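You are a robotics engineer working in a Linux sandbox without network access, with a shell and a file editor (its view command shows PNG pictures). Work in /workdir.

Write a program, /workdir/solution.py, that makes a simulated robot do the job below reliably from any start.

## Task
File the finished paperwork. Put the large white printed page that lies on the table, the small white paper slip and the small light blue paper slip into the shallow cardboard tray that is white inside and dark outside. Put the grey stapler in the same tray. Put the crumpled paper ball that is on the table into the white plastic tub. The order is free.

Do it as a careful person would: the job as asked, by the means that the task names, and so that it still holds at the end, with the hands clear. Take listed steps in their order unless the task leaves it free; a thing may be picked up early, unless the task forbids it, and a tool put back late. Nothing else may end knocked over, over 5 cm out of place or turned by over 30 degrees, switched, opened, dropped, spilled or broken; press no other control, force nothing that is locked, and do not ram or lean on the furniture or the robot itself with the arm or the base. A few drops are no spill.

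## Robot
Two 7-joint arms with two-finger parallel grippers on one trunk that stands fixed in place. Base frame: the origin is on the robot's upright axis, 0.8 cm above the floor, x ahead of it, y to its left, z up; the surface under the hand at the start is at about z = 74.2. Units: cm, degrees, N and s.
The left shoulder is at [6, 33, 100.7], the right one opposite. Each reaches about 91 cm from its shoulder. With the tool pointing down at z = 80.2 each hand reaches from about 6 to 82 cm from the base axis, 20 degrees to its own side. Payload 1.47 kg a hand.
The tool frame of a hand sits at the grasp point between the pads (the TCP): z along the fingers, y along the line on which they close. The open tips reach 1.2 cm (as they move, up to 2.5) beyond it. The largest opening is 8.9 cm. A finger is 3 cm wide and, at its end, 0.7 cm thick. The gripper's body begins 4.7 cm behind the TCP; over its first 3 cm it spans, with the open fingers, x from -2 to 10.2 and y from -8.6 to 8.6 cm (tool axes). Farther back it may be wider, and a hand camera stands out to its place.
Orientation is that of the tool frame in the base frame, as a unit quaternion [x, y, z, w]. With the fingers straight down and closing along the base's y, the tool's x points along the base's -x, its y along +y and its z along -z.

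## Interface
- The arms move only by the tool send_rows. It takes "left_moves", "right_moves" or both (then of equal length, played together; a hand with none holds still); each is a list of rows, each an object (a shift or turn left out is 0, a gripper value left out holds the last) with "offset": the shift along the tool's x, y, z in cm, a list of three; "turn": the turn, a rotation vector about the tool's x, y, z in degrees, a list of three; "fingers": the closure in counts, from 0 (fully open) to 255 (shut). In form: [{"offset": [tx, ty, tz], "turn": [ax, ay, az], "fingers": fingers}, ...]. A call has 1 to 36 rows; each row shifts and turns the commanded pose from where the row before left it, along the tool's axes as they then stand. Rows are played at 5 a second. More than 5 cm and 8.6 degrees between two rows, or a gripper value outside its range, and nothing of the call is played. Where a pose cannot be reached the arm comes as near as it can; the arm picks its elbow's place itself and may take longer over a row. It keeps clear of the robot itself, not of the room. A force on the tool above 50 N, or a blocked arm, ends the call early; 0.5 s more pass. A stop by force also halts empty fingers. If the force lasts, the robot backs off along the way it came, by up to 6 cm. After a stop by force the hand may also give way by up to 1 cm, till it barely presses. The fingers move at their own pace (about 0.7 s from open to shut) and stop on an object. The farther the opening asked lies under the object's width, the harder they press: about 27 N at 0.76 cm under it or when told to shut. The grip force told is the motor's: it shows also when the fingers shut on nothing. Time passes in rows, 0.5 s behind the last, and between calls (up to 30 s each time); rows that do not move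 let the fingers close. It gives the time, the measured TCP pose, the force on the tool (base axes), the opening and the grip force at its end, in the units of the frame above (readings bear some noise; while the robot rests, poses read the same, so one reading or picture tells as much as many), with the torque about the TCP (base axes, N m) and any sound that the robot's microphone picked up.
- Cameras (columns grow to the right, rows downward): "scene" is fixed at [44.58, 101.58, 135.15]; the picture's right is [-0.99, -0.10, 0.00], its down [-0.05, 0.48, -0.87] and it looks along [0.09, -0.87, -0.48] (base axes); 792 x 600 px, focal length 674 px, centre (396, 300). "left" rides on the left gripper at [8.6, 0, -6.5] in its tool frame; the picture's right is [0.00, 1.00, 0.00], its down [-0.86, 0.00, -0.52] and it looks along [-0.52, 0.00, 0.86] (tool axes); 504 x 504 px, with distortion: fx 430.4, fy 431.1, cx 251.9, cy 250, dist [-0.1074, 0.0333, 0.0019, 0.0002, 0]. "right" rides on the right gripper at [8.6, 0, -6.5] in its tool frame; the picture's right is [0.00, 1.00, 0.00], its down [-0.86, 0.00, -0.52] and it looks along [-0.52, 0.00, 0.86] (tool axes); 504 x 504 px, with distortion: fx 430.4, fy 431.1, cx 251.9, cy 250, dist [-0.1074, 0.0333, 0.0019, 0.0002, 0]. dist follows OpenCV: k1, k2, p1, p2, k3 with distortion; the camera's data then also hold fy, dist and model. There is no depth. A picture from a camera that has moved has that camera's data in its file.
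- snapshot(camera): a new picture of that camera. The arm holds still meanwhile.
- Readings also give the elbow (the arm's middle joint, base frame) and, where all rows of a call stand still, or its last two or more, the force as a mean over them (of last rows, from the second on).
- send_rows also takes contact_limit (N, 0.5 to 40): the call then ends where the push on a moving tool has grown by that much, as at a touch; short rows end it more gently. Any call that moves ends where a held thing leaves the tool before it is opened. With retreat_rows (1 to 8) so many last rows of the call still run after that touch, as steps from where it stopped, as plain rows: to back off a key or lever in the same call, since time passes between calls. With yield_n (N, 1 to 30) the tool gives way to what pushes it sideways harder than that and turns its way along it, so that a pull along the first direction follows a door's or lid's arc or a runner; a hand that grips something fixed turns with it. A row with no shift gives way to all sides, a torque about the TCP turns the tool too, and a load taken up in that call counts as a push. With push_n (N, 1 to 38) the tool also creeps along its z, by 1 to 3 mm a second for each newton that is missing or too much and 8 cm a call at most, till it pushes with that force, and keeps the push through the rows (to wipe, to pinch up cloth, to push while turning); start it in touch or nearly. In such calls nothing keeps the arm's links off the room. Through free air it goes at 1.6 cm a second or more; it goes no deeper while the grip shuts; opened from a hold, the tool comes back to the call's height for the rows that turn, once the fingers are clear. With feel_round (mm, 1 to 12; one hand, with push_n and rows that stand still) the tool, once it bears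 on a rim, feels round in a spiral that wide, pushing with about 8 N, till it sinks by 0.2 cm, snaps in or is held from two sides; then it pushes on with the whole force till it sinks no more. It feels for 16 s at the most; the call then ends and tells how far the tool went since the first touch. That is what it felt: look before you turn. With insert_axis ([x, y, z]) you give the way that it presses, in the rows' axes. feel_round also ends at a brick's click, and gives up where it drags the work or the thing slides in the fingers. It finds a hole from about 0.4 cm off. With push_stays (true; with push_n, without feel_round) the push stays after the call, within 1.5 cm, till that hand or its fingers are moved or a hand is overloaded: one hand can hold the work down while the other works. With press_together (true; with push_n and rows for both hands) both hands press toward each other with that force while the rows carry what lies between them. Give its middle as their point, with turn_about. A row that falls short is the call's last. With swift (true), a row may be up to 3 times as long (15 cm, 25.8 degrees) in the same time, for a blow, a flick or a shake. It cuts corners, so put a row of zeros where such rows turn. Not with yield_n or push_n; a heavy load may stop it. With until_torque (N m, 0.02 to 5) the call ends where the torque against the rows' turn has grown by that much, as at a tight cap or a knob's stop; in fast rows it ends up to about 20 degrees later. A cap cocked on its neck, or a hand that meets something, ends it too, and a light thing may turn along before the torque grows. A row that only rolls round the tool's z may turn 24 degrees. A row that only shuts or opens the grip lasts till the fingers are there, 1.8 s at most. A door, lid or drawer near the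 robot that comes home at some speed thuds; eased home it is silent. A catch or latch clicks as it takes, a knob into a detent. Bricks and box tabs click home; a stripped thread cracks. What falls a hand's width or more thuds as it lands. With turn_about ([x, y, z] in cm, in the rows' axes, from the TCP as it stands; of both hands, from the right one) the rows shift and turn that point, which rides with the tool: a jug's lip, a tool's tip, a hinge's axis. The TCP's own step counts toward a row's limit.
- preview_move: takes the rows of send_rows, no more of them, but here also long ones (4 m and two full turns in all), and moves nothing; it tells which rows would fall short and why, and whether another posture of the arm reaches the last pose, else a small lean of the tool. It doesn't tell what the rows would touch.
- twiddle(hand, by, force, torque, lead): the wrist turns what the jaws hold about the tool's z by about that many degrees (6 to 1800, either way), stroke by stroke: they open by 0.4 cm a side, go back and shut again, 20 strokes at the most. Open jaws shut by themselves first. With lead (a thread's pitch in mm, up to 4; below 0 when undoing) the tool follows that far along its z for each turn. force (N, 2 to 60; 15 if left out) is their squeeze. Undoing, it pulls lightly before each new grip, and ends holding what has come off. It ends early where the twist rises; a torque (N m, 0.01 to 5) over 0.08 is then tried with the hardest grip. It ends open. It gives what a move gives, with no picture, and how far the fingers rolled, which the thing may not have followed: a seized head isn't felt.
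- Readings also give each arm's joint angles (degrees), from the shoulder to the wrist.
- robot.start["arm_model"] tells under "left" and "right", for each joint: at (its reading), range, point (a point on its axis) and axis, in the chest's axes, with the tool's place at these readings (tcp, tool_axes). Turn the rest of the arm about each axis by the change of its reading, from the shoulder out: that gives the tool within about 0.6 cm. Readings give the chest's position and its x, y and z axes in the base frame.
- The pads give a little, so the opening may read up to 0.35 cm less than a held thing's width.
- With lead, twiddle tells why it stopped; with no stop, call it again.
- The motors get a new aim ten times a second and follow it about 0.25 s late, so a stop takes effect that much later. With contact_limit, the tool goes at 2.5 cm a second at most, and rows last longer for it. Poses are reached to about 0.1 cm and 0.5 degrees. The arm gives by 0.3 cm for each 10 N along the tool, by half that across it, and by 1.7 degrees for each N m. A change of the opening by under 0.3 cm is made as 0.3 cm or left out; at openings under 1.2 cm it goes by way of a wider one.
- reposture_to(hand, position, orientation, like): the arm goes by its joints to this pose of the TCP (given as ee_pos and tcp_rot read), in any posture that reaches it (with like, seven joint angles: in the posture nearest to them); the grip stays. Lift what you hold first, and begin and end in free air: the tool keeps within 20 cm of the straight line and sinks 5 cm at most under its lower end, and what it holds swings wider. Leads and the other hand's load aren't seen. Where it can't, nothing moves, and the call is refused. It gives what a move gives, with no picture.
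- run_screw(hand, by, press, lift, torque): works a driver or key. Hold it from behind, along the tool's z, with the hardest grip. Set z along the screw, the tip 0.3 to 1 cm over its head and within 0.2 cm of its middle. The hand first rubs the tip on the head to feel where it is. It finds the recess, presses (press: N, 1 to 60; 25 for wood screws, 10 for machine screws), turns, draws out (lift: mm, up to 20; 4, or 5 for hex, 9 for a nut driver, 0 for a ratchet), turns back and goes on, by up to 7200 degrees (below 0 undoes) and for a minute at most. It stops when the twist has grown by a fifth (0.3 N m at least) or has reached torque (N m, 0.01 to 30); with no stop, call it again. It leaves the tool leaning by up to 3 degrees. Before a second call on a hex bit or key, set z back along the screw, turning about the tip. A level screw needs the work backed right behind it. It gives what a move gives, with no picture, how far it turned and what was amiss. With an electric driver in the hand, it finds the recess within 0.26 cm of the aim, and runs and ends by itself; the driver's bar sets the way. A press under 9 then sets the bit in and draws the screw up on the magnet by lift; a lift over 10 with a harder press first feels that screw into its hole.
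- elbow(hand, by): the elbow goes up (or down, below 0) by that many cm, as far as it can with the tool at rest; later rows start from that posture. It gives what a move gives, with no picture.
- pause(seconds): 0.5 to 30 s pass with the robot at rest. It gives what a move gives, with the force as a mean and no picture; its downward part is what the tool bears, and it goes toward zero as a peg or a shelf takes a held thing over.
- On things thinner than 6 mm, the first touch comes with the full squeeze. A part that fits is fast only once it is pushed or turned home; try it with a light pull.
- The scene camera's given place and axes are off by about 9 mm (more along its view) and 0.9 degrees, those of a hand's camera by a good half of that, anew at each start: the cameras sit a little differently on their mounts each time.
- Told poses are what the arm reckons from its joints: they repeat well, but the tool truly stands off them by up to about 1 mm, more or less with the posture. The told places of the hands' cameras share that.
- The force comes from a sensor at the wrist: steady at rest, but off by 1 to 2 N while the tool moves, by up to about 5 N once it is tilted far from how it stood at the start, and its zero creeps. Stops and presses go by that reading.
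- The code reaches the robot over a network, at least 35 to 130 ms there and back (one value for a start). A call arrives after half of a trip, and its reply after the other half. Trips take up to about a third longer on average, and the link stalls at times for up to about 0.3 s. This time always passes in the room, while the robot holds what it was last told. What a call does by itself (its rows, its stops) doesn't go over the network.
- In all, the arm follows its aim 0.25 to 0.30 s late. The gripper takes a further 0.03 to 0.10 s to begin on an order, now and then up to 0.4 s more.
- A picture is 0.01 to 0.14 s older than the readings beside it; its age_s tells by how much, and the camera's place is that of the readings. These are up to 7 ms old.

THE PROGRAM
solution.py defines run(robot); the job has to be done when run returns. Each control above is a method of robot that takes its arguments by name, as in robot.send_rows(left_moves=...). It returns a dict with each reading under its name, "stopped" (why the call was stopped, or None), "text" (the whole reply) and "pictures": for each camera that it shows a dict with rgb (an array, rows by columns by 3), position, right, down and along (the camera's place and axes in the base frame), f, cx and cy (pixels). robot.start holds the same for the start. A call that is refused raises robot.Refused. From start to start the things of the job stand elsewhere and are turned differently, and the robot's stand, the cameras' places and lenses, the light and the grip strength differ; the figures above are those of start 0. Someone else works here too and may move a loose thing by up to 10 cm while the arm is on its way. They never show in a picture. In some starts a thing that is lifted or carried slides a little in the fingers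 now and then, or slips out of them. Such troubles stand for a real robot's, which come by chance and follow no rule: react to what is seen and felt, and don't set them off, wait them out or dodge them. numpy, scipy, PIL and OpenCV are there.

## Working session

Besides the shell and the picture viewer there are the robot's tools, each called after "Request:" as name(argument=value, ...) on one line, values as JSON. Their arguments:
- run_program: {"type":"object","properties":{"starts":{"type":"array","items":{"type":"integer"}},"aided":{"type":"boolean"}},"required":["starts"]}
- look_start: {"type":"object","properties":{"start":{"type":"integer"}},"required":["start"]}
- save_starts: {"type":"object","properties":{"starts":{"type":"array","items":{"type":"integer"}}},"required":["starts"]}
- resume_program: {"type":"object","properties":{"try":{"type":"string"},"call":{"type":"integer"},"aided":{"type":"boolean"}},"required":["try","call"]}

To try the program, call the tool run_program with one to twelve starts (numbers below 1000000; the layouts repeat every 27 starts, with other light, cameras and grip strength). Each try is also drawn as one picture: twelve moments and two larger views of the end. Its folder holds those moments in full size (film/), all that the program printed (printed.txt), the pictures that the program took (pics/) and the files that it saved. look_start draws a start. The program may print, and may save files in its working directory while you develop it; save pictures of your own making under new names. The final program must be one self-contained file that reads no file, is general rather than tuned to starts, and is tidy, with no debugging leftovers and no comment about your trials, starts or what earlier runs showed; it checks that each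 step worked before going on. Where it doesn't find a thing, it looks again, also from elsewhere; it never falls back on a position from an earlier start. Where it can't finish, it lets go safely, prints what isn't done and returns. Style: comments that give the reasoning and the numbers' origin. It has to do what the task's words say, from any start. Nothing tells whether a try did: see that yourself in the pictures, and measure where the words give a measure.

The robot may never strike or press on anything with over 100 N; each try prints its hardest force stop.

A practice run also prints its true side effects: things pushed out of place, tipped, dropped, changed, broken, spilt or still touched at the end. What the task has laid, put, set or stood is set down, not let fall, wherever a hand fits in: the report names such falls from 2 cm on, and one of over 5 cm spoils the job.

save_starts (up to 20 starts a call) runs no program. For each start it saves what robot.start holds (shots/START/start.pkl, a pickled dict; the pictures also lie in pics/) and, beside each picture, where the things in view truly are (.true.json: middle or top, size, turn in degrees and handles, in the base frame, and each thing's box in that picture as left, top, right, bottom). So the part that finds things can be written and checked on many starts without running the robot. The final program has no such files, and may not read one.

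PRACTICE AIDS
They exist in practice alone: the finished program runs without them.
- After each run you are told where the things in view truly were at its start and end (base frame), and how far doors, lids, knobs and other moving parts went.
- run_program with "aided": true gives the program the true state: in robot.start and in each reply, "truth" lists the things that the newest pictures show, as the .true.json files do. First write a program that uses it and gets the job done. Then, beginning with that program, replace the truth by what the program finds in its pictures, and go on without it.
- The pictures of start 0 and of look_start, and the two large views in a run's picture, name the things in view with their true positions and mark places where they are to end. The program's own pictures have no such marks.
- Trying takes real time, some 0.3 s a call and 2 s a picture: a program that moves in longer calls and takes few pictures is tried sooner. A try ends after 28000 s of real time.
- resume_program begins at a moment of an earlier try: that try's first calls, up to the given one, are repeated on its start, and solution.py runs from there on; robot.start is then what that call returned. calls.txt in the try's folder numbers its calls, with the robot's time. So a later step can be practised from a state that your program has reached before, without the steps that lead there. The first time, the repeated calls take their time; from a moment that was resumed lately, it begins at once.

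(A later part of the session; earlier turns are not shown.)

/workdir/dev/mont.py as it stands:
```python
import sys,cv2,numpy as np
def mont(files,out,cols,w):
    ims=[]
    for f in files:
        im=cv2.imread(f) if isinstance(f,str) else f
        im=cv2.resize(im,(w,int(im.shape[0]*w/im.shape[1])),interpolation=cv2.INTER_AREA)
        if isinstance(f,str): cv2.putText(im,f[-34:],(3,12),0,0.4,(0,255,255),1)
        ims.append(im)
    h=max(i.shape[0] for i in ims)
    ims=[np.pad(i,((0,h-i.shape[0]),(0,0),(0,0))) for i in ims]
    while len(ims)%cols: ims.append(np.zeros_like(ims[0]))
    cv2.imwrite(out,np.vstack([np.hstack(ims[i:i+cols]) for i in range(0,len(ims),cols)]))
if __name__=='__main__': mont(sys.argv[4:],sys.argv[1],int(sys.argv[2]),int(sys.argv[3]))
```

View /workdir/dev/m0.jpg

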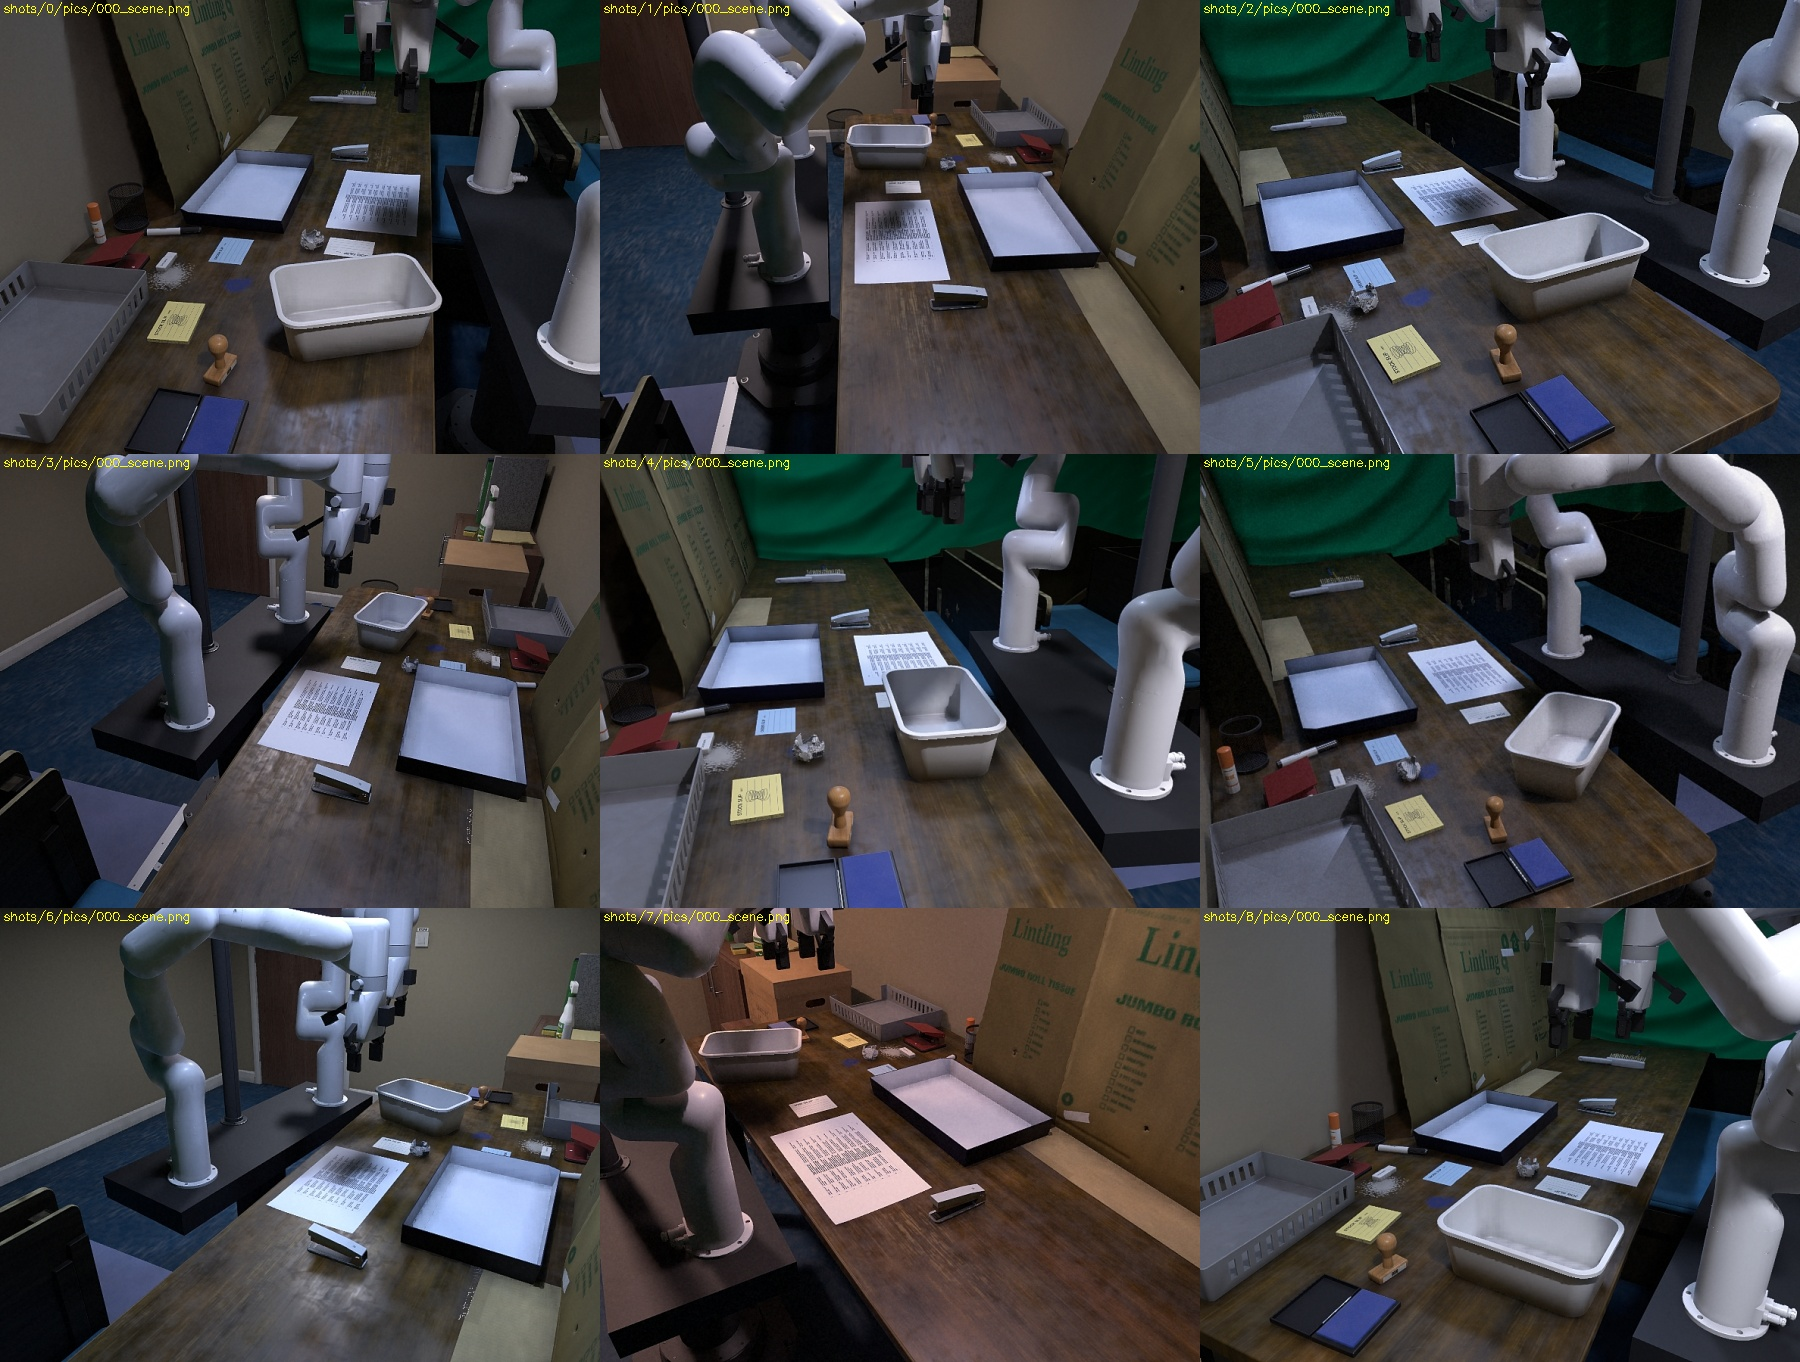

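View /workdir/dev/m1.jpg

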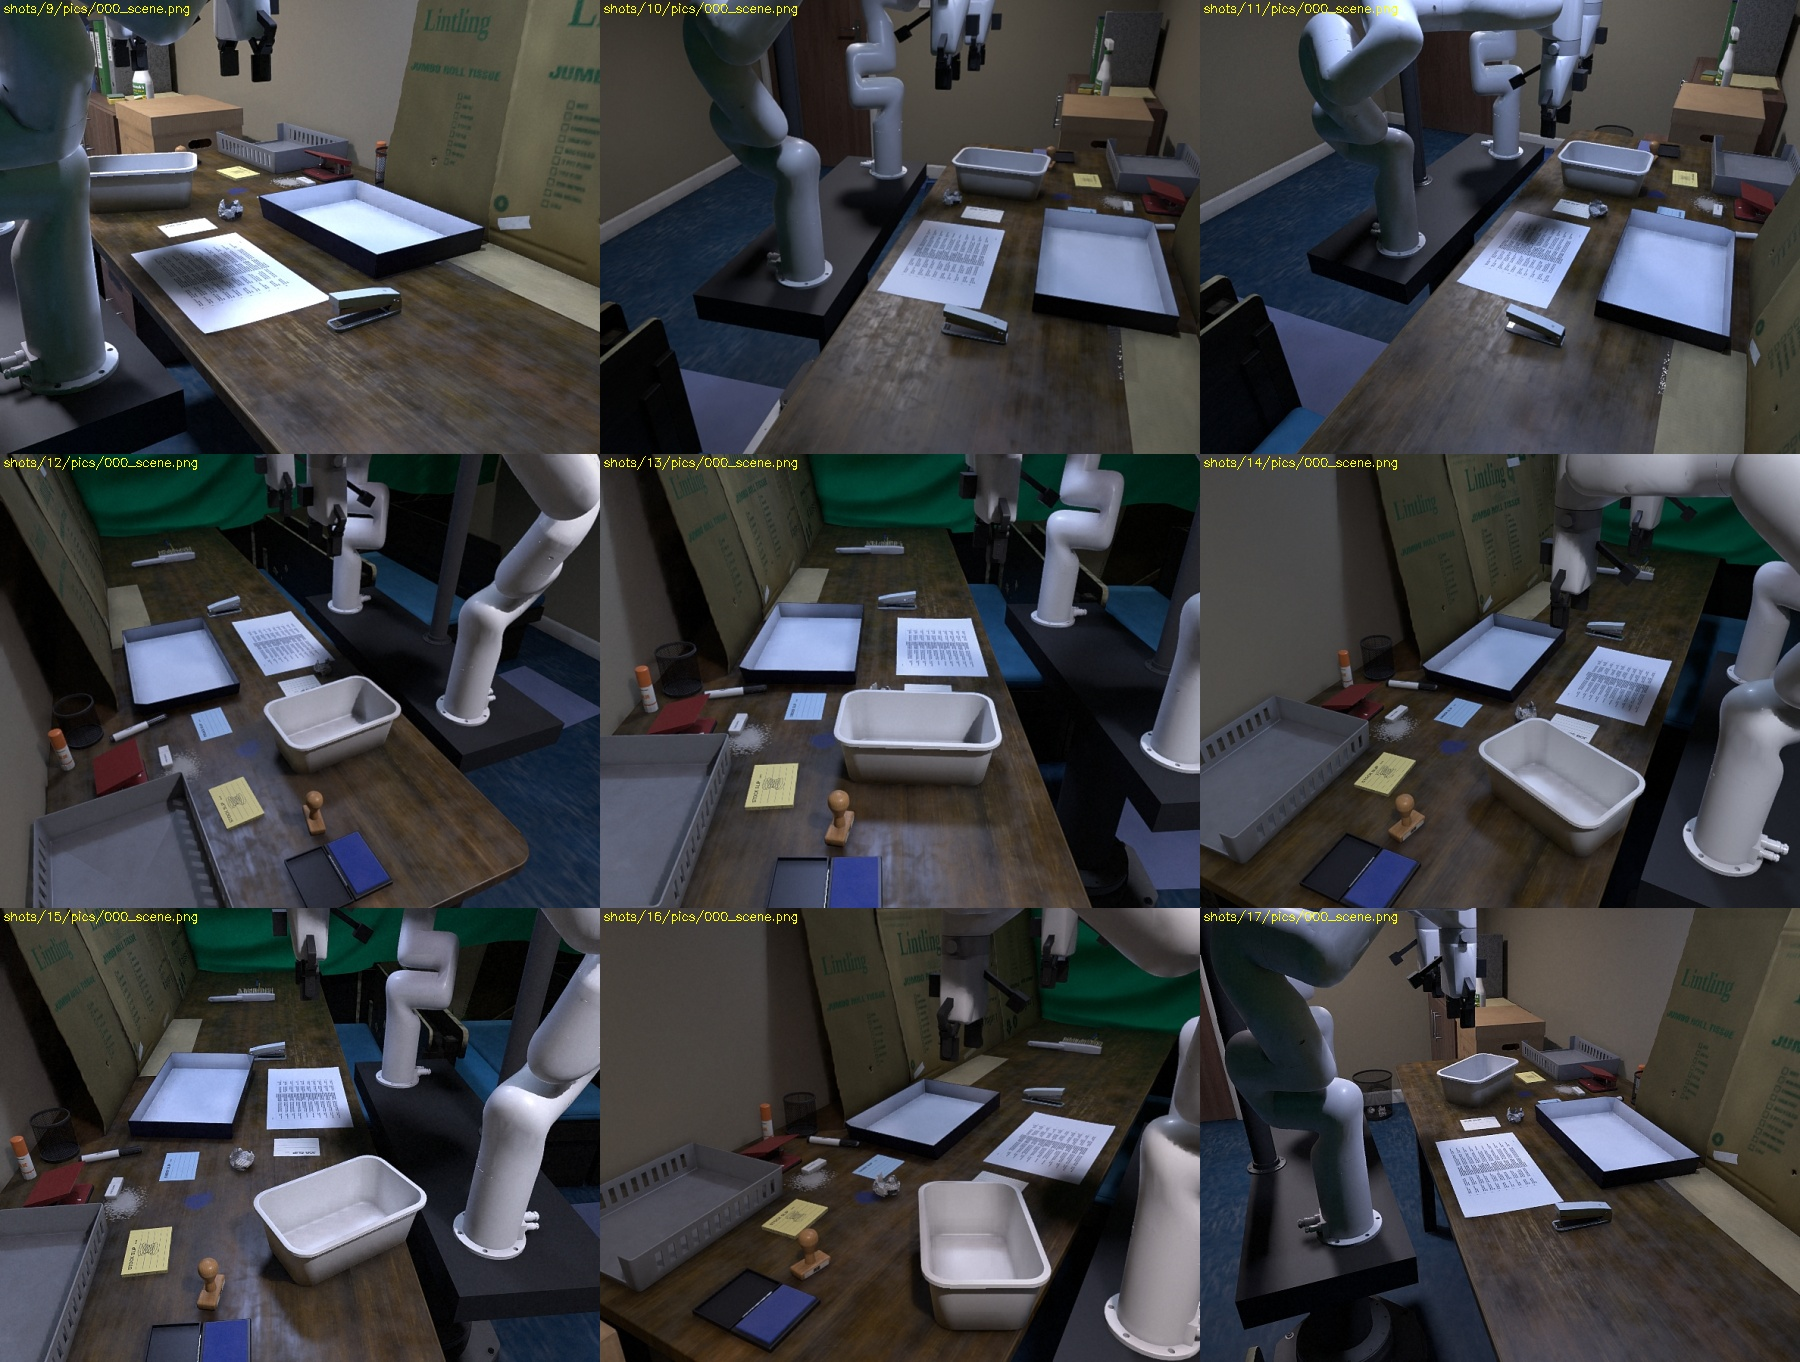

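View /workdir/dev/m2.jpg

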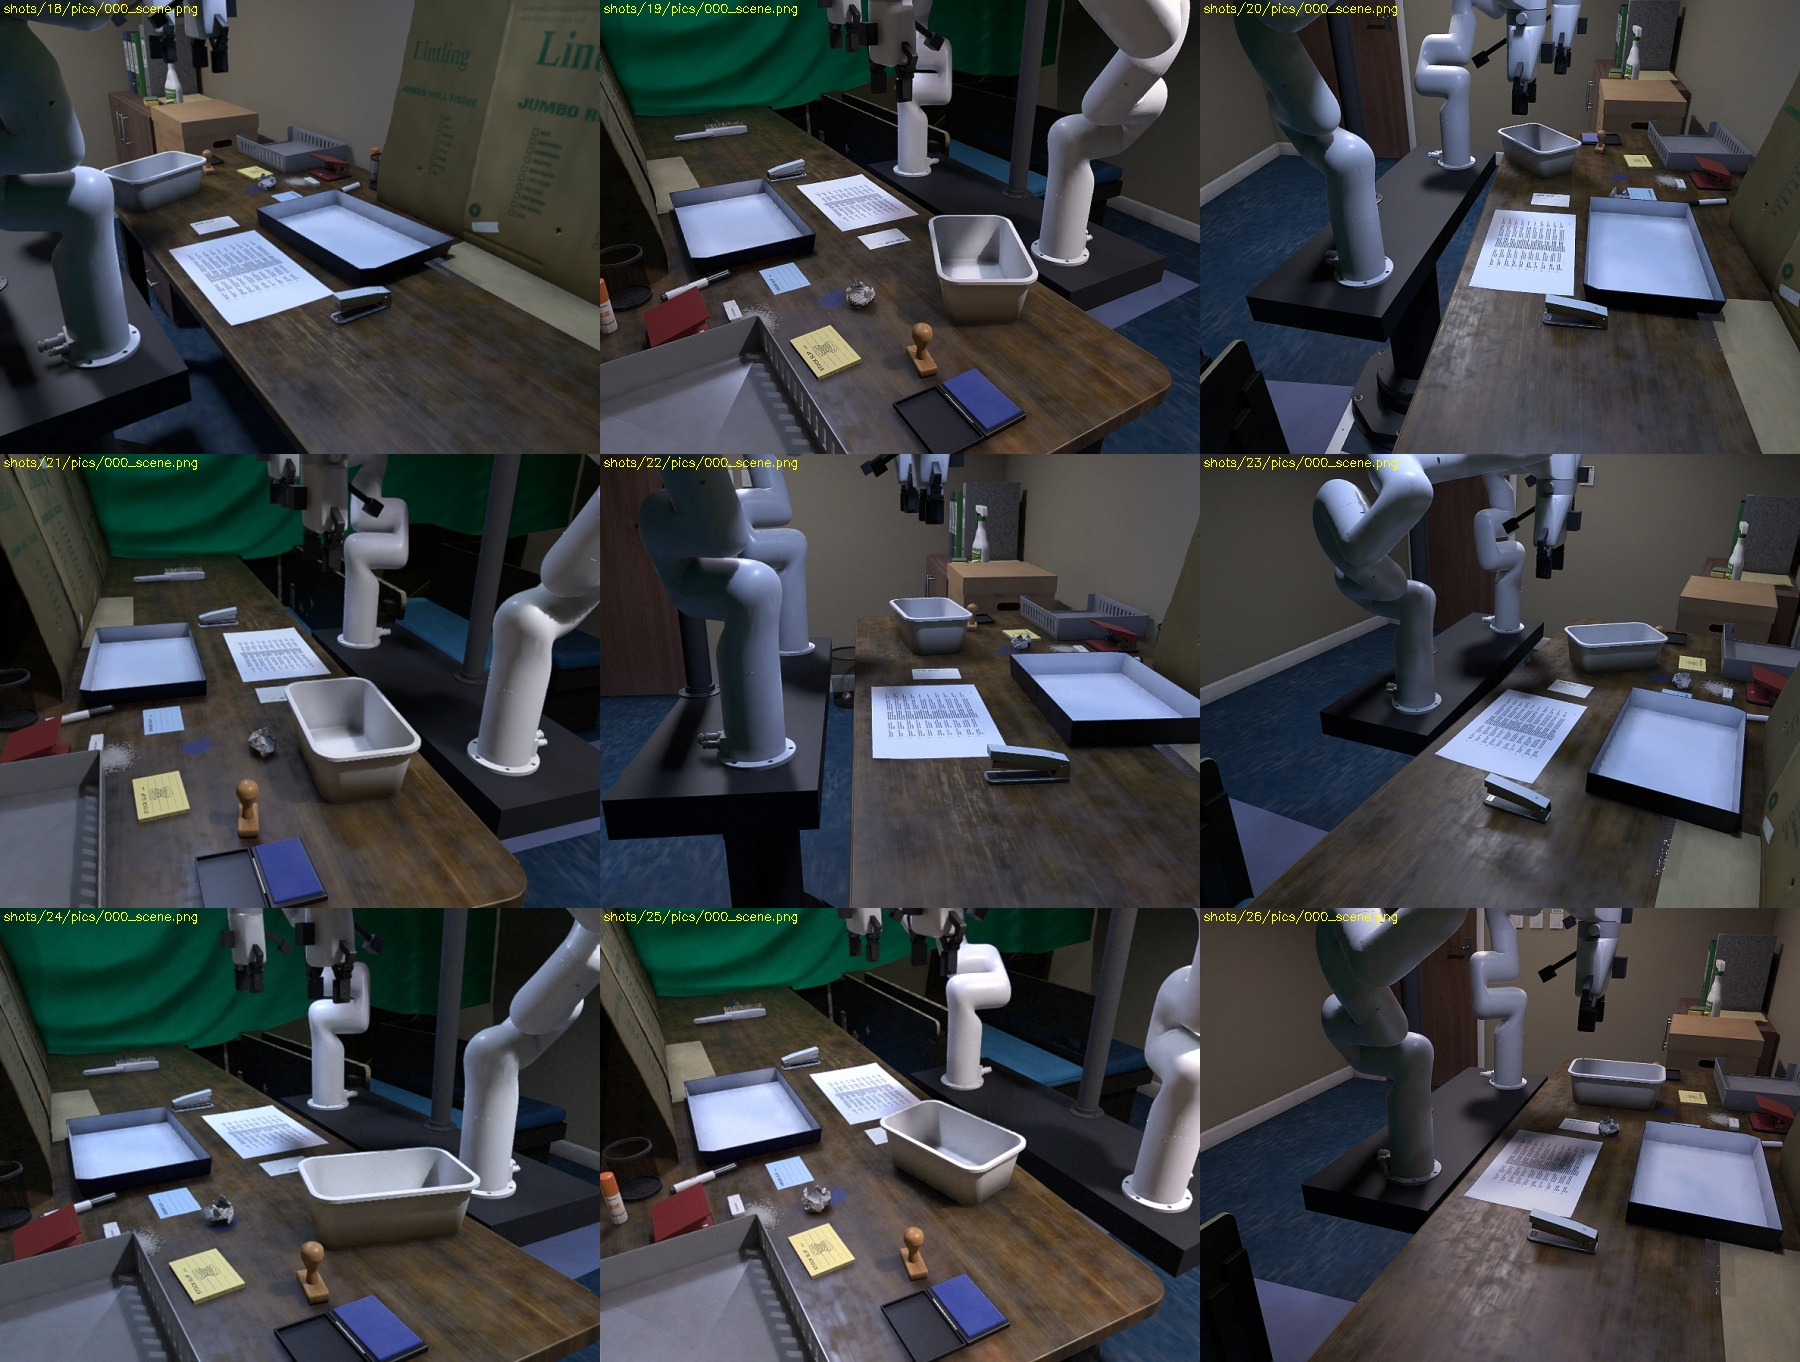

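```bash
cd /workdir; cat > dev/u.py <<'E'
import json,pickle,numpy as np,cv2,glob,os
def proj(p,P):
    P=np.asarray(P,float)-np.asarray(p['position'])
    z=P@np.asarray(p['along']); z=np.where(z>1e-3,z,1e-3)
    x=P@np.asarray(p['right'])/z; y=P@np.asarray(p['down'])/z
    if 'dist' in p:
        k1,k2,p1,p2,k3=p['dist']; r=np.minimum(x*x+y*y,2); g=1+k1*r+k2*r*r+k3*r**3
        x,y=x*g+2*p1*x*y+p2*(r+2*x*x),y*g+p1*(r+2*y*y)+2*p2*x*y
    return np.stack([p['cx']+p['f']*x,p['cy']+p.get('fy',p['f'])*y],-1)
def ray(p,uv):
    uv=np.asarray(uv,float).reshape(-1,1,2)
    K=np.array([[p['f'],0,p['cx']],[0,p.get('fy',p['f']),p['cy']],[0,0,1]])
    n=cv2.undistortPoints(uv,K,np.asarray(p.get('dist',np.zeros(5)),float)).reshape(-1,2)
    return n[:,:1]*np.asarray(p['right'])+n[:,1:]*np.asarray(p['down'])+np.asarray(p['along'])
def back(p,uv,z):
    d=ray(p,uv);o=np.asarray(p['position']);return o+d*((z-o[2])/d[:,2:])
def ortho(p,z,x0=-20,x1=100,y0=-90,y1=70,s=6,grid=True):
    X,Y=np.meshgrid(np.arange(x1,x0,-1/s),np.arange(y1,y0,-1/s),indexing='ij')
    uv=proj(p,np.stack([X,Y,np.full_like(X,z)],-1)).astype(np.float32)
    im=cv2.remap(np.ascontiguousarray(p['rgb'][...,::-1]),uv[...,0],uv[...,1],cv2.INTER_LINEAR)
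    im=(255*(im/255.)**0.6).astype(np.uint8)
    if grid:
        for x in range(int(np.ceil(x0/10))*10,int(x1),10):
            for y in range(int(np.ceil(y0/10))*10,int(y1),10):
                q=(int((y1-y)*s),int((x1-x)*s)); cv2.circle(im,q,1,(0,0,255),-1)
                if x%20==0 and y%20==0: cv2.putText(im,f'{x},{y}',q,0,0.35,(0,255,255),1)
    return im
def load(png):
    p=json.load(open(png[:-4]+'.json')); p['rgb']=cv2.imread(png)[...,::-1].copy()
    for k in ('position','right','down','along','dist'):
        if k in p: p[k]=np.array(p[k],float)
    return p
def start(s): return pickle.load(open(f'/workdir/shots/{s}/start.pkl','rb'))
def truth(s):
    th={}
    for c in ('scene','left','right'):
        for t in json.load(open(f'/workdir/shots/{s}/pics/000_{c}.true.json'))['things']:
            th[t['name']+(' floor' if 'top' in t else '')]=t
    return th
E
cd dev; python3 -c "
from u import *
from mont import mont
mont([ortho(start(s)['pictures']['scene'],74) for s in (0,20,26,23)],'o.jpg',2,960)
for s in range(27):
    t=truth(s); pg=t['first printed page']; c=np.array(pg['own_corners']); e=(c[0]-c[1]+c[3]-c[2])[:2]; e/=np.linalg.norm(e); R=np.array([e,[-e[1],e[0]]]); o=np.array(pg['centre'][:2]); a=np.degrees(np.arctan2(e[1],e[0]))
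    f=lambda k,kk='centre': (R@(np.array(t[k][kk][:2])-o)).round(1)
    print(s,o,round(a,1),'tray',f('cardboard tray floor','top'),round((t['cardboard tray floor']['yaw']-a)%360),'ball',f('paper ball'),'tub',f('white tub'),round((t['white tub']['yaw']-a)%180),f('loose job slip'),f('loose order slip'),f('stapler'))
"
```

```text
0 [ 37.8 -21.3] -7.3 tray [32.6  3.4] 180 ball [12.1 27.1] tub [-0.5 53.8] 23 [ 3.6 26. ] [29.5 32.3] [ 11.1 -25.9]
1 [ 34.1 -26.4] -3.7 tray [32.7  3.4] 181 ball [19.3 37.1] tub [ 0.7 43.5] 175 [ 3.7 26.1] [29.7 32.4] [ 11.1 -25.8]
2 [ 34.2 -32.3] -5.6 tray [32.7  3.6] 181 ball [32.9 43.5] tub [-0. 54.] 1 [ 3.7 26.1] [29.6 32.5] [ 11.3 -25.8]
3 [ 36.9 -18.9] 3.1 tray [32.7  3.5] 181 ball [18.  27.8] tub [ 8.1 47.1] 79 [ 3.6 26. ] [29.5 32.4] [ 11.1 -25.8]
4 [ 39.1 -25.1] 3.6 tray [32.8  3.5] 180 ball [23.  47.1] tub [ 0.4 46.6] 90 [ 3.6 26. ] [29.6 32.4] [ 11.2 -25.8]
5 [ 37.7 -36.7] -7.6 tray [32.7  3.4] 181 ball [27.9 44.5] tub [-2.5 54.5] 42 [ 3.7 26. ] [29.7 32.3] [ 11.1 -26. ]
6 [ 40.2 -15.2] 5.0 tray [32.7  3.4] 181 ball [11.6 24. ] tub [ 4.6 45.6] 162 [ 3.7 26.1] [29.6 32.3] [ 11.2 -25.9]
7 [ 35.5 -24.3] 2.4 tray [32.7  3.4] 181 ball [30.6 44.3] tub [-2.2 52. ] 157 [ 3.7 26.1] [29.7 32.4] [ 11.  -25.9]
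8 [ 41.9 -13.2] 5.4 tray [32.7  3.5] 181 ball [13.1 24.1] tub [-1.5 57.7] 179 [ 3.7 26.1] [29.6 32.4] [ 11.1 -25.9]
9 [ 35.4 -21. ] -3.7 tray [32.7  3.4] 181 ball [13.8 26.5] tub [ 0.4 47.1] 158 [ 3.7 26. ] [29.7 32.3] [ 11.1 -25.9]
10 [ 35.9 -19.1] -2.9 tray [32.8  3.5] 181 ball [-6.  30.3] tub [ 5.5 44.2] 176 [ 3.7 26.1] [29.6 32.4] [ 11.1 -25.8]
11 [ 38.1 -23.9] 0.5 tray [32.7  3.5] 180 ball [10.6 25.3] tub [ 7.4 44. ] 0 [ 3.6 26.1] [29.5 32.4] [ 11.2 -25.9]
12 [ 36.5 -17.9] 1.3 tray [32.7  3.4] 181 ball [-4.5 22.5] tub [ 6.3 49.9] 6 [ 3.7 26.1] [29.6 32.4] [ 11.1 -25.9]
13 [ 43.  -17.5] -5.7 tray [32.6  3.5] 181 ball [14.1 30.7] tub [ 6.8 51.1] 179 [ 3.6 26.1] [29.5 32.4] [ 11.1 -25.8]
14 [ 37.2 -13.3] 1.3 tray [32.7  3.4] 181 ball [14.3 28.1] tub [-1.8 51.4] 159 [ 3.7 26. ] [29.6 32.3] [ 11.1 -25.9]
15 [ 33.8 -24.7] -2.5 tray [29.6  1.5] 356 ball [15.9 33.1] tub [-2.7 57.2] 29 [ 3.7 26.1] [29.6 32.4] [ 11.1 -25.8]
16 [ 33.9 -20.7] -2.1 tray [32.7  3.4] 181 ball [21.7 41.3] tub [-4.5 56.6] 121 [ 3.7 26.1] [29.6 32.3] [ 11.2 -25.9]
17 [ 40.3 -23.1] -5.3 tray [32.7  3.4] 180 ball [13.9 24.7] tub [ 9.1 47.8] 42 [ 3.6 26. ] [29.5 32.4] [ 11.  -25.9]
18 [ 37.4 -23.1] -0.7 tray [26.9  1.5] 5 ball [28.  44.2] tub [-2.6 52.5] 23 [ 3.7 26. ] [29.6 32.3] [ 11.1 -25.9]
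19 [ 34.4 -17.3] -0.5 tray [32.7  3.5] 181 ball [19.9 48.3] tub [-1.8 54.4] 63 [ 3.7 26.1] [29.6 32.4] [ 11.1 -25.8]
20 [ 39.1 -14.7] 4.5 tray [26.2  0.1] 358 ball [22.6 27. ] tub [-2.3 51.4] 129 [ 3.7 26.1] [29.6 32.5] [ 11.2 -25.9]
21 [ 34.1 -27.3] -2.5 tray [32.7  3.4] 181 ball [12.7 49. ] tub [-0.5 55.8] 88 [ 3.7 26.1] [29.6 32.3] [ 11.  -25.8]
22 [ 36.  -21.9] -2.0 tray [32.7  3.4] 181 ball [27.5 45.7] tub [ 4.5 52.4] 98 [ 3.7 26. ] [29.6 32.3] [ 11.1 -25.8]
23 [ 35.1 -38.2] -4.8 tray [32.7  3.4] 181 ball [30. 41.] tub [ 9.2 47.6] 39 [ 3.6 26.1] [29.6 32.4] [ 11.1 -25.9]
24 [ 34.  -17.8] 0.4 tray [32.7  3.4] 181 ball [24.3 43.4] tub [-0.1 57.1] 166 [ 3.8 26.1] [29.7 32.3] [ 11.1 -25.9]
25 [ 35.7 -38.1] -4.3 tray [32.6  3.4] 180 ball [27.7 46.3] tub [-0.1 46.8] 107 [ 3.7 26. ] [29.6 32.4] [ 11.  -25.9]
26 [ 32.8 -23.5] -0.5 tray [32.7  3.4] 181 ball [11.1 23.2] tub [ 8.8 48.1] 5 [ 3.7 26. ] [29.6 32.3] [ 11.  -25.9]
```

View /workdir/dev/o.jpg

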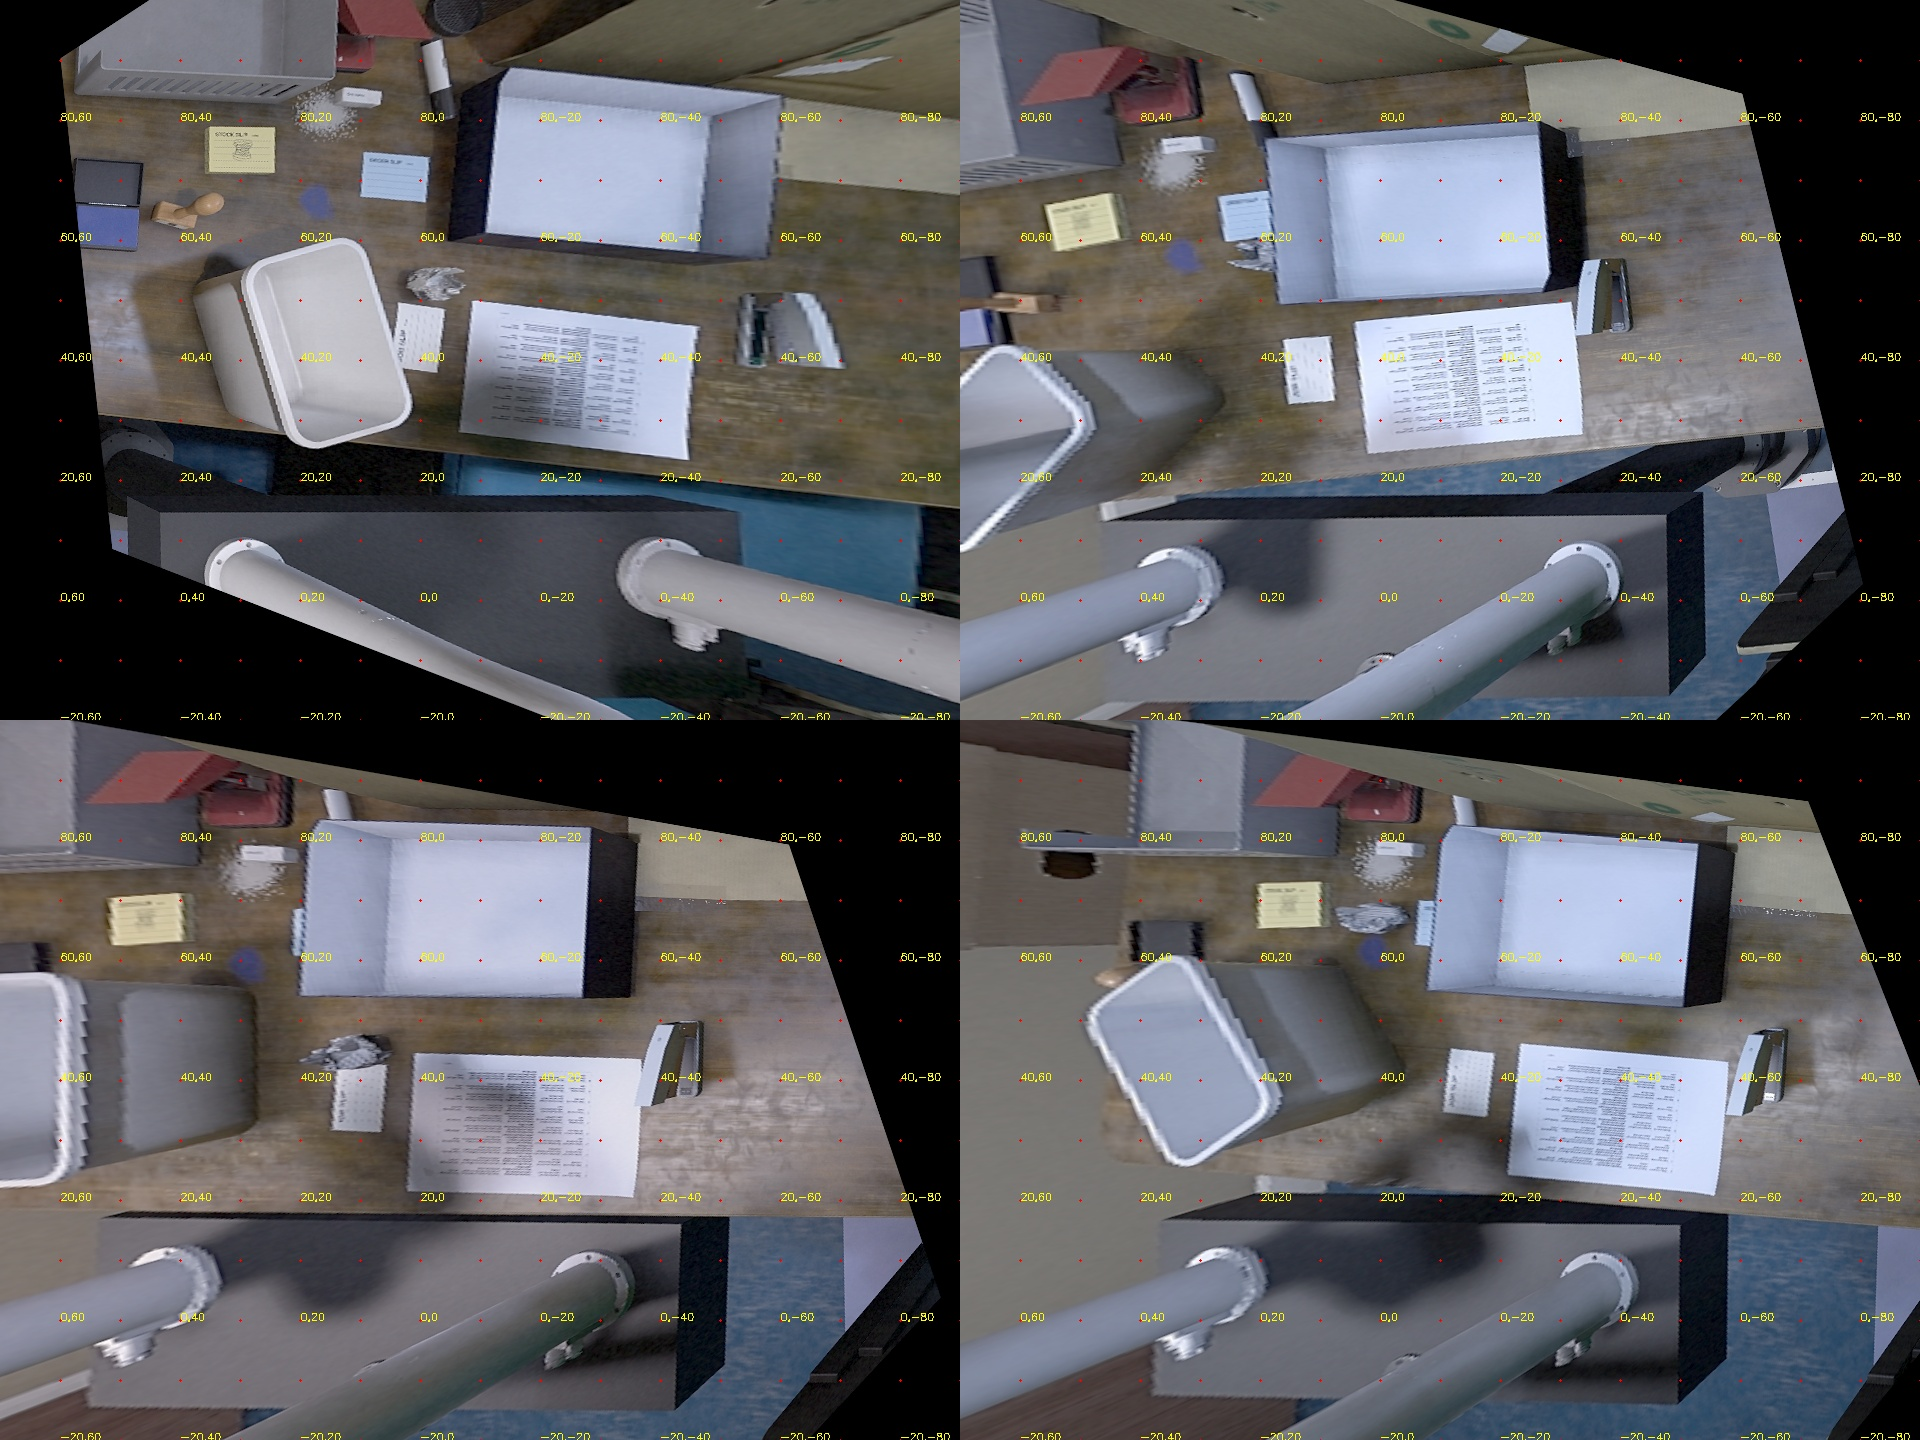

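```bash
cd /workdir; cat > dev/lib0.py <<'E'
import numpy as np, cv2, time
from scipy.spatial.transform import Rotation as Rot
DOWN=Rot.from_quat([0,1,0,0])
def Rz(a): return Rot.from_euler('z',a,degrees=True)
def Ry(a): return Rot.from_euler('y',a,degrees=True)
def Rx(a): return Rot.from_euler('x',a,degrees=True)
def counts(w): return float(np.clip(255*(1-w/8.9),0,255))
class Arm:
    def __init__(s,robot,name):
        s.r=robot; s.n=name; s.read(robot.start); s.sync()
    def read(s,rep):
        s.rep=rep; s.pos=np.array(rep[s.n+'_ee_pos'],float); s.rot=Rot.from_quat(rep[s.n+'_tcp_rot'])
        s.w=rep[s.n+'_gripper_width']; s.f=np.array(rep[s.n+'_wrist_force']); s.q=rep[s.n+'_joint angles']
    def sync(s): s.cp=s.pos.copy(); s.cr=s.rot
    def rows(s,way,step=4.5,turn=8,p=None,r=None):
        p=s.cp if p is None else p; r=s.cr if r is None else r; out=[]
        for wp in way:
            P,R,F=(list(wp)+[None,None])[:3]
            P=p if P is None else np.array(P,float); R=r if R is None else R
            rv=(r.inv()*R).as_rotvec(degrees=True)
            n=max(1,int(np.ceil(max(np.linalg.norm(P-p)/step,np.linalg.norm(rv)/turn))))
            d=(P-p)/n
            for i in range(n):
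                row={'offset':r.inv().apply(d).tolist(),'turn':(rv/n).tolist()}
                if F is not None: row['fingers']=F
                out.append(row); r=r*Rot.from_rotvec(rv/n,degrees=True)
            p=P
        return out,p,r
    def go(s,*way,step=4.5,turn=8,tag='',**kw):
        rows,p,r=s.rows(way,step,turn)
        for i in range(0,len(rows),36):
            t=time.time()
            rep=s.r.send_rows(**{s.n+'_moves':rows[i:i+36]},**kw); s.read(rep)
            if rep['stopped']: break
        print(s.n,tag,'t',rep['clock'],'aim',p.round(2),'got',s.pos,'ang',round(np.degrees((s.rot.inv()*r).magnitude()),1),'w',s.w,'f',s.f,'q',s.q,rep['stopped'],list(rep['pictures']),round(time.time()-t,1))
        s.sync()
        return rep
    def prev(s,*way):
        rows,p,r=s.rows(way,400,170)
        try: return s.r.preview_move(**{s.n+'_moves':rows})
        except s.r.Refused as e: return {'text':'REFUSED '+str(e)}
    def post(s,p,r,like=None):
        kw={} if like is None else {'like':list(like)}
        try: rep=s.r.reposture_to(hand=s.n,position=list(map(float,p)),orientation=r.as_quat().tolist(),**kw)
        except s.r.Refused as e: print('refused',e); return
        s.read(rep); s.sync(); print(s.n,'post',rep['clock'],s.pos,s.q,rep['stopped']); return rep
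def tr(rep,name):
    for t in rep.get('truth',[]):
        if t['name']==name: return t
E
cat > dev/e1.py <<'E'
def run(robot):
    L,R=Arm(robot,'left'),Arm(robot,'right')
    pg=tr(robot.start,'first printed page')
    rep=R.go(([42,-18,100],Rz(-90)*DOWN)); print(rep['text']); print(rep.keys())
    # left camera looks along -y at the right gripper
    rl=Rz(90)*Ry(90+31.2)*DOWN
    rl=Rz(-90)*Ry(-58.8)*DOWN
    print(L.prev(([42,4,108],rl)))
    L.post([42,4,108],rl)
    for f in (0,128,170,200,255):
        R.go((None,None,f)); rep=robot.snapshot(camera='left')
    print(rep['text'])
    L.post([36,25,111],DOWN)
    R.go(([30,-15,90],Ry(-45)*Rz(-90)*DOWN,170))
    robot.snapshot(camera='right'); robot.snapshot(camera='scene')
    for th in (30,40,50,60):
        for x in (16,19,22,25):
            for z in (74,):
                print(th,x,z,R.prev(([x,-15,85],Ry(-th)*Rz(-90)*DOWN),([x,-15,z],None))['text'])
    c=np.array(pg['centre'])
    R.go((c+[0,0,12],Rz(-7)*DOWN,0),(c+[0,0,3],))
    robot.snapshot(camera='right')
    rep=R.go((c+[0,0,0.5],),step=0.15,contact_limit=3); print(rep['text'])
    rep=R.go((R.pos+[-2,0.25,0],),step=0.5); print(rep['text'])
    rep=R.go((R.pos+[-4,0.5,0],),step=0.5,push_n=4); print(rep['text'])
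    rep=robot.snapshot(camera='scene'); print(tr(rep,'first printed page'))
    R.go((R.pos+[0,0,15],))
    rep=robot.snapshot(camera='scene'); print(tr(rep,'first printed page'))
E
cat dev/lib0.py dev/e1.py > solution.py
```

```text
(no output)
```

Request:
run_program(starts=[0], aided=true)

```text
start 0: the program ran to its end; ended at 31 s after 41 calls; force stops 0; side effects: none; picture: runs/003_start0/film.png
truly, at the start (base frame, cm): first printed page middle [37.8, -21.3, 74.2], its own corners [[50.7, -5.0, 74.2], [29.3, -2.3, 74.2], [24.8, -37.6, 74.5], [46.2, -40.4, 74.4]], 100% lying open; cardboard tray top [70.6, -22.1, 74.5], turned 173.0 degrees; loose job slip middle [44.7, 4.0, 74.2], its own corners [[39.0, 1.2, 74.2], [49.3, -0.4, 74.2], [50.4, 6.9, 74.2], [40.1, 8.5, 74.2]], 100% lying open; loose order slip middle [71.2, 7.0, 74.2], its own corners [[68.0, 12.6, 74.2], [67.0, 2.2, 74.2], [74.4, 1.4, 74.2], [75.4, 11.9, 74.2]], 100% lying open; stapler middle [45.5, -48.4, 75.0], turned -97.0 degrees; paper ball middle [53.3, 4.0, 76.2], turned 18.0 degrees; white tub middle [44.2, 32.1, 79.2], turned -164.0 degrees; stapler arm middle [45.4, -48.4, 78.2], turned to -0.0 degrees (shut 0.0, open 5.0); staple carrier middle [45.5, -48.4, 77.0], turned to -0.0 degrees (shut 0.0, open 10.0); cardboard tray middle [71.0, -21.2, 76.6], turned 173.0 degrees
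truly, at the end (base frame, cm): first printed page middle [33.6, -20.7, 74.2], its own corners [[46.9, -4.6, 74.2], [25.5, -1.5, 74.2], [20.3, -36.7, 74.5], [41.6, -39.9, 74.4]], 100% lying open; cardboard tray top [70.6, -22.1, 74.5], turned 173.0 degrees; loose job slip middle [44.7, 4.0, 74.2], its own corners [[39.0, 1.2, 74.2], [49.3, -0.4, 74.2], [50.4, 6.9, 74.2], [40.1, 8.5, 74.2]], 100% lying open; loose order slip middle [71.2, 7.0, 74.2], its own corners [[68.0, 12.6, 74.2], [67.0, 2.2, 74.2], [74.4, 1.4, 74.2], [75.4, 11.9, 74.2]], 100% lying open; stapler middle [45.5, -48.4, 75.0], turned -97.0 degrees; paper ball middle [53.3, 4.0, 76.2], turned 18.0 degrees; white tub middle [44.2, 32.1, 79.2], turned -164.0 degrees; staple magazine middle [43.8, -48.2, 76.6], slid to 0.0 (shut 0.0, open 6.0); stapler arm middle [45.4, -48.4, 78.2], turned to -0.0 degrees (shut 0.0, open 5.0); staple carrier middle [45.5, -48.4, 77.0], turned to -0.0 degrees (shut 0.0, open 10.0); cardboard tray middle [71.0, -21.2, 76.6], turned 173.0 degrees
truly, parts that move: stapler arm turns from 0 (shut) to 5 (open) degrees: -0 at the start, -0 to -0 on the way, -0 at the end; staple carrier turns from 0 (shut) to 10 (open) degrees: -0 at the start, -0 to -0 on the way, -0 at the end; staple magazine slides from 0 (shut) to 60 (open) mm: 0 at the start, 0 to 0 on the way, 0 at the end
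1.3, -114.0] None [] 5.5
clock: 26.9
left_ee_pos: [35.99, 24.99, 110.99]
left_tcp_rot: [0.001, 1.0, 0.002, 0.0]
left_wrist_force: [-0.4, 0.0, 0.2]
left_wrist_torque: [-0.01, -0.04, -0.01]
left_gripper_width: 8.9
left_finger_force: 0.2
left_joint angles: [-76.4, -65.8, 41.8, 117.6, 41.7, 114.3, 143.9]
left_elbow: [3.5, 7.7, 116.3]
right_ee_pos: [35.74, -21.04, 75.52]
right_tcp_rot: [0.062, 0.998, 0.001, -0.002]
right_wrist_force: [0.2, 0.3, -0.1]
right_wrist_torque: [-0.04, 0.04, 0.01]
right_gripper_width: 8.9
right_finger_force: 0.1
right_joint angles: [110.9, -24.6, -98.8, 155.7, -52.0, 31.3, -114.0]
right_elbow: [15.49, -43.2, 126.99]
right joints allow a turn about the tool's z of: [320.0, -70.0]
chest position: [-0.02, -0.0, 100.71]
chest axes: [[1.0, 0.0, 0.0], [0.0, 1.0, 0.0], [0.0, 0.0, 1.0]]
right  t 29.3 aim [ 31.74 -20.54  75.52] got [ 31.91 -20.52  75.47] ang 0.2 w 8.93 f [ 2.  -0.5  5.9] q [101.7, -23.2, -88.2, 162.1, -53.2, 29.4, -109.9] None [] 8.7
clock: 29.3
left_ee_pos: [35.98, 24.99, 110.99]
left_tcp_rot: [0.001, 1.0, 0.002, 0.0]
left_wrist_force: [-0.2, 0.0, 0.2]
left_wrist_torque: [-0.01, -0.03, 0.0]
left_gripper_width: 8.9
left_finger_force: 0.2
left_joint angles: [-76.4, -65.8, 41.8, 117.6, 41.7, 114.3, 143.9]
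left_elbow: [3.5, 7.7, 116.3]
right_ee_pos: [31.91, -20.52, 75.47]
right_tcp_rot: [0.062, 0.998, 0.001, 0.0]
right_wrist_force: [2.0, -0.5, 5.9]
right_wrist_torque: [-0.05, 0.1, 0.04]
right_gripper_width: 8.93
right_finger_force: 1.1
right_joint angles: [101.7, -23.2, -88.2, 162.1, -53.2, 29.4, -109.9]
right_elbow: [13.49, -43.08, 127.7]
right joints allow a turn about the tool's z of: [320.0, -80.0]
chest position: [-0.02, -0.0, 100.71]
chest axes: [[1.0, 0.0, 0.0], [0.0, 1.0, 0.0], [0.0, 0.0, 1.0]]
{'name': 'first printed page', 'centre': [33.6, -20.7, 74.2], 'corners': [[41.7, -39.8, 74.4], [46.9, -4.6, 74.2], [25.6, -1.5, 74.2], [20.3, -36.6, 74.5]], 'top_z': 74.5, 'own_corners': [[46.9, -4.6, 74.2], [25.6, -1.5, 74.2], [20.3, -36.6, 74.5], [41.7, -39.8, 74.4]], 'lies_open': 1.0}
right  t 30.8 aim [ 31.91 -20.52  90.47] got [ 31.8  -20.51  90.36] ang 0.1 w 8.9 f [ 0.2  0.3 -0.4] q [79.3, -50.4, -49.7, 155.0, -39.1, 68.3, -113.9] None [] 2.6
{'name': 'first printed page', 'centre': [33.6, -20.7, 74.2], 'corners': [[41.6, -39.9, 74.4], [46.9, -4.6, 74.2], [25.5, -1.5, 74.2], [20.3, -36.7, 74.5]], 'top_z': 74.5, 'own_corners': [[46.9, -4.6, 74.2], [25.5, -1.5, 74.2], [20.3, -36.7, 74.5], [41.6, -39.9, 74.4]], 'lies_open': 1.0}
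```

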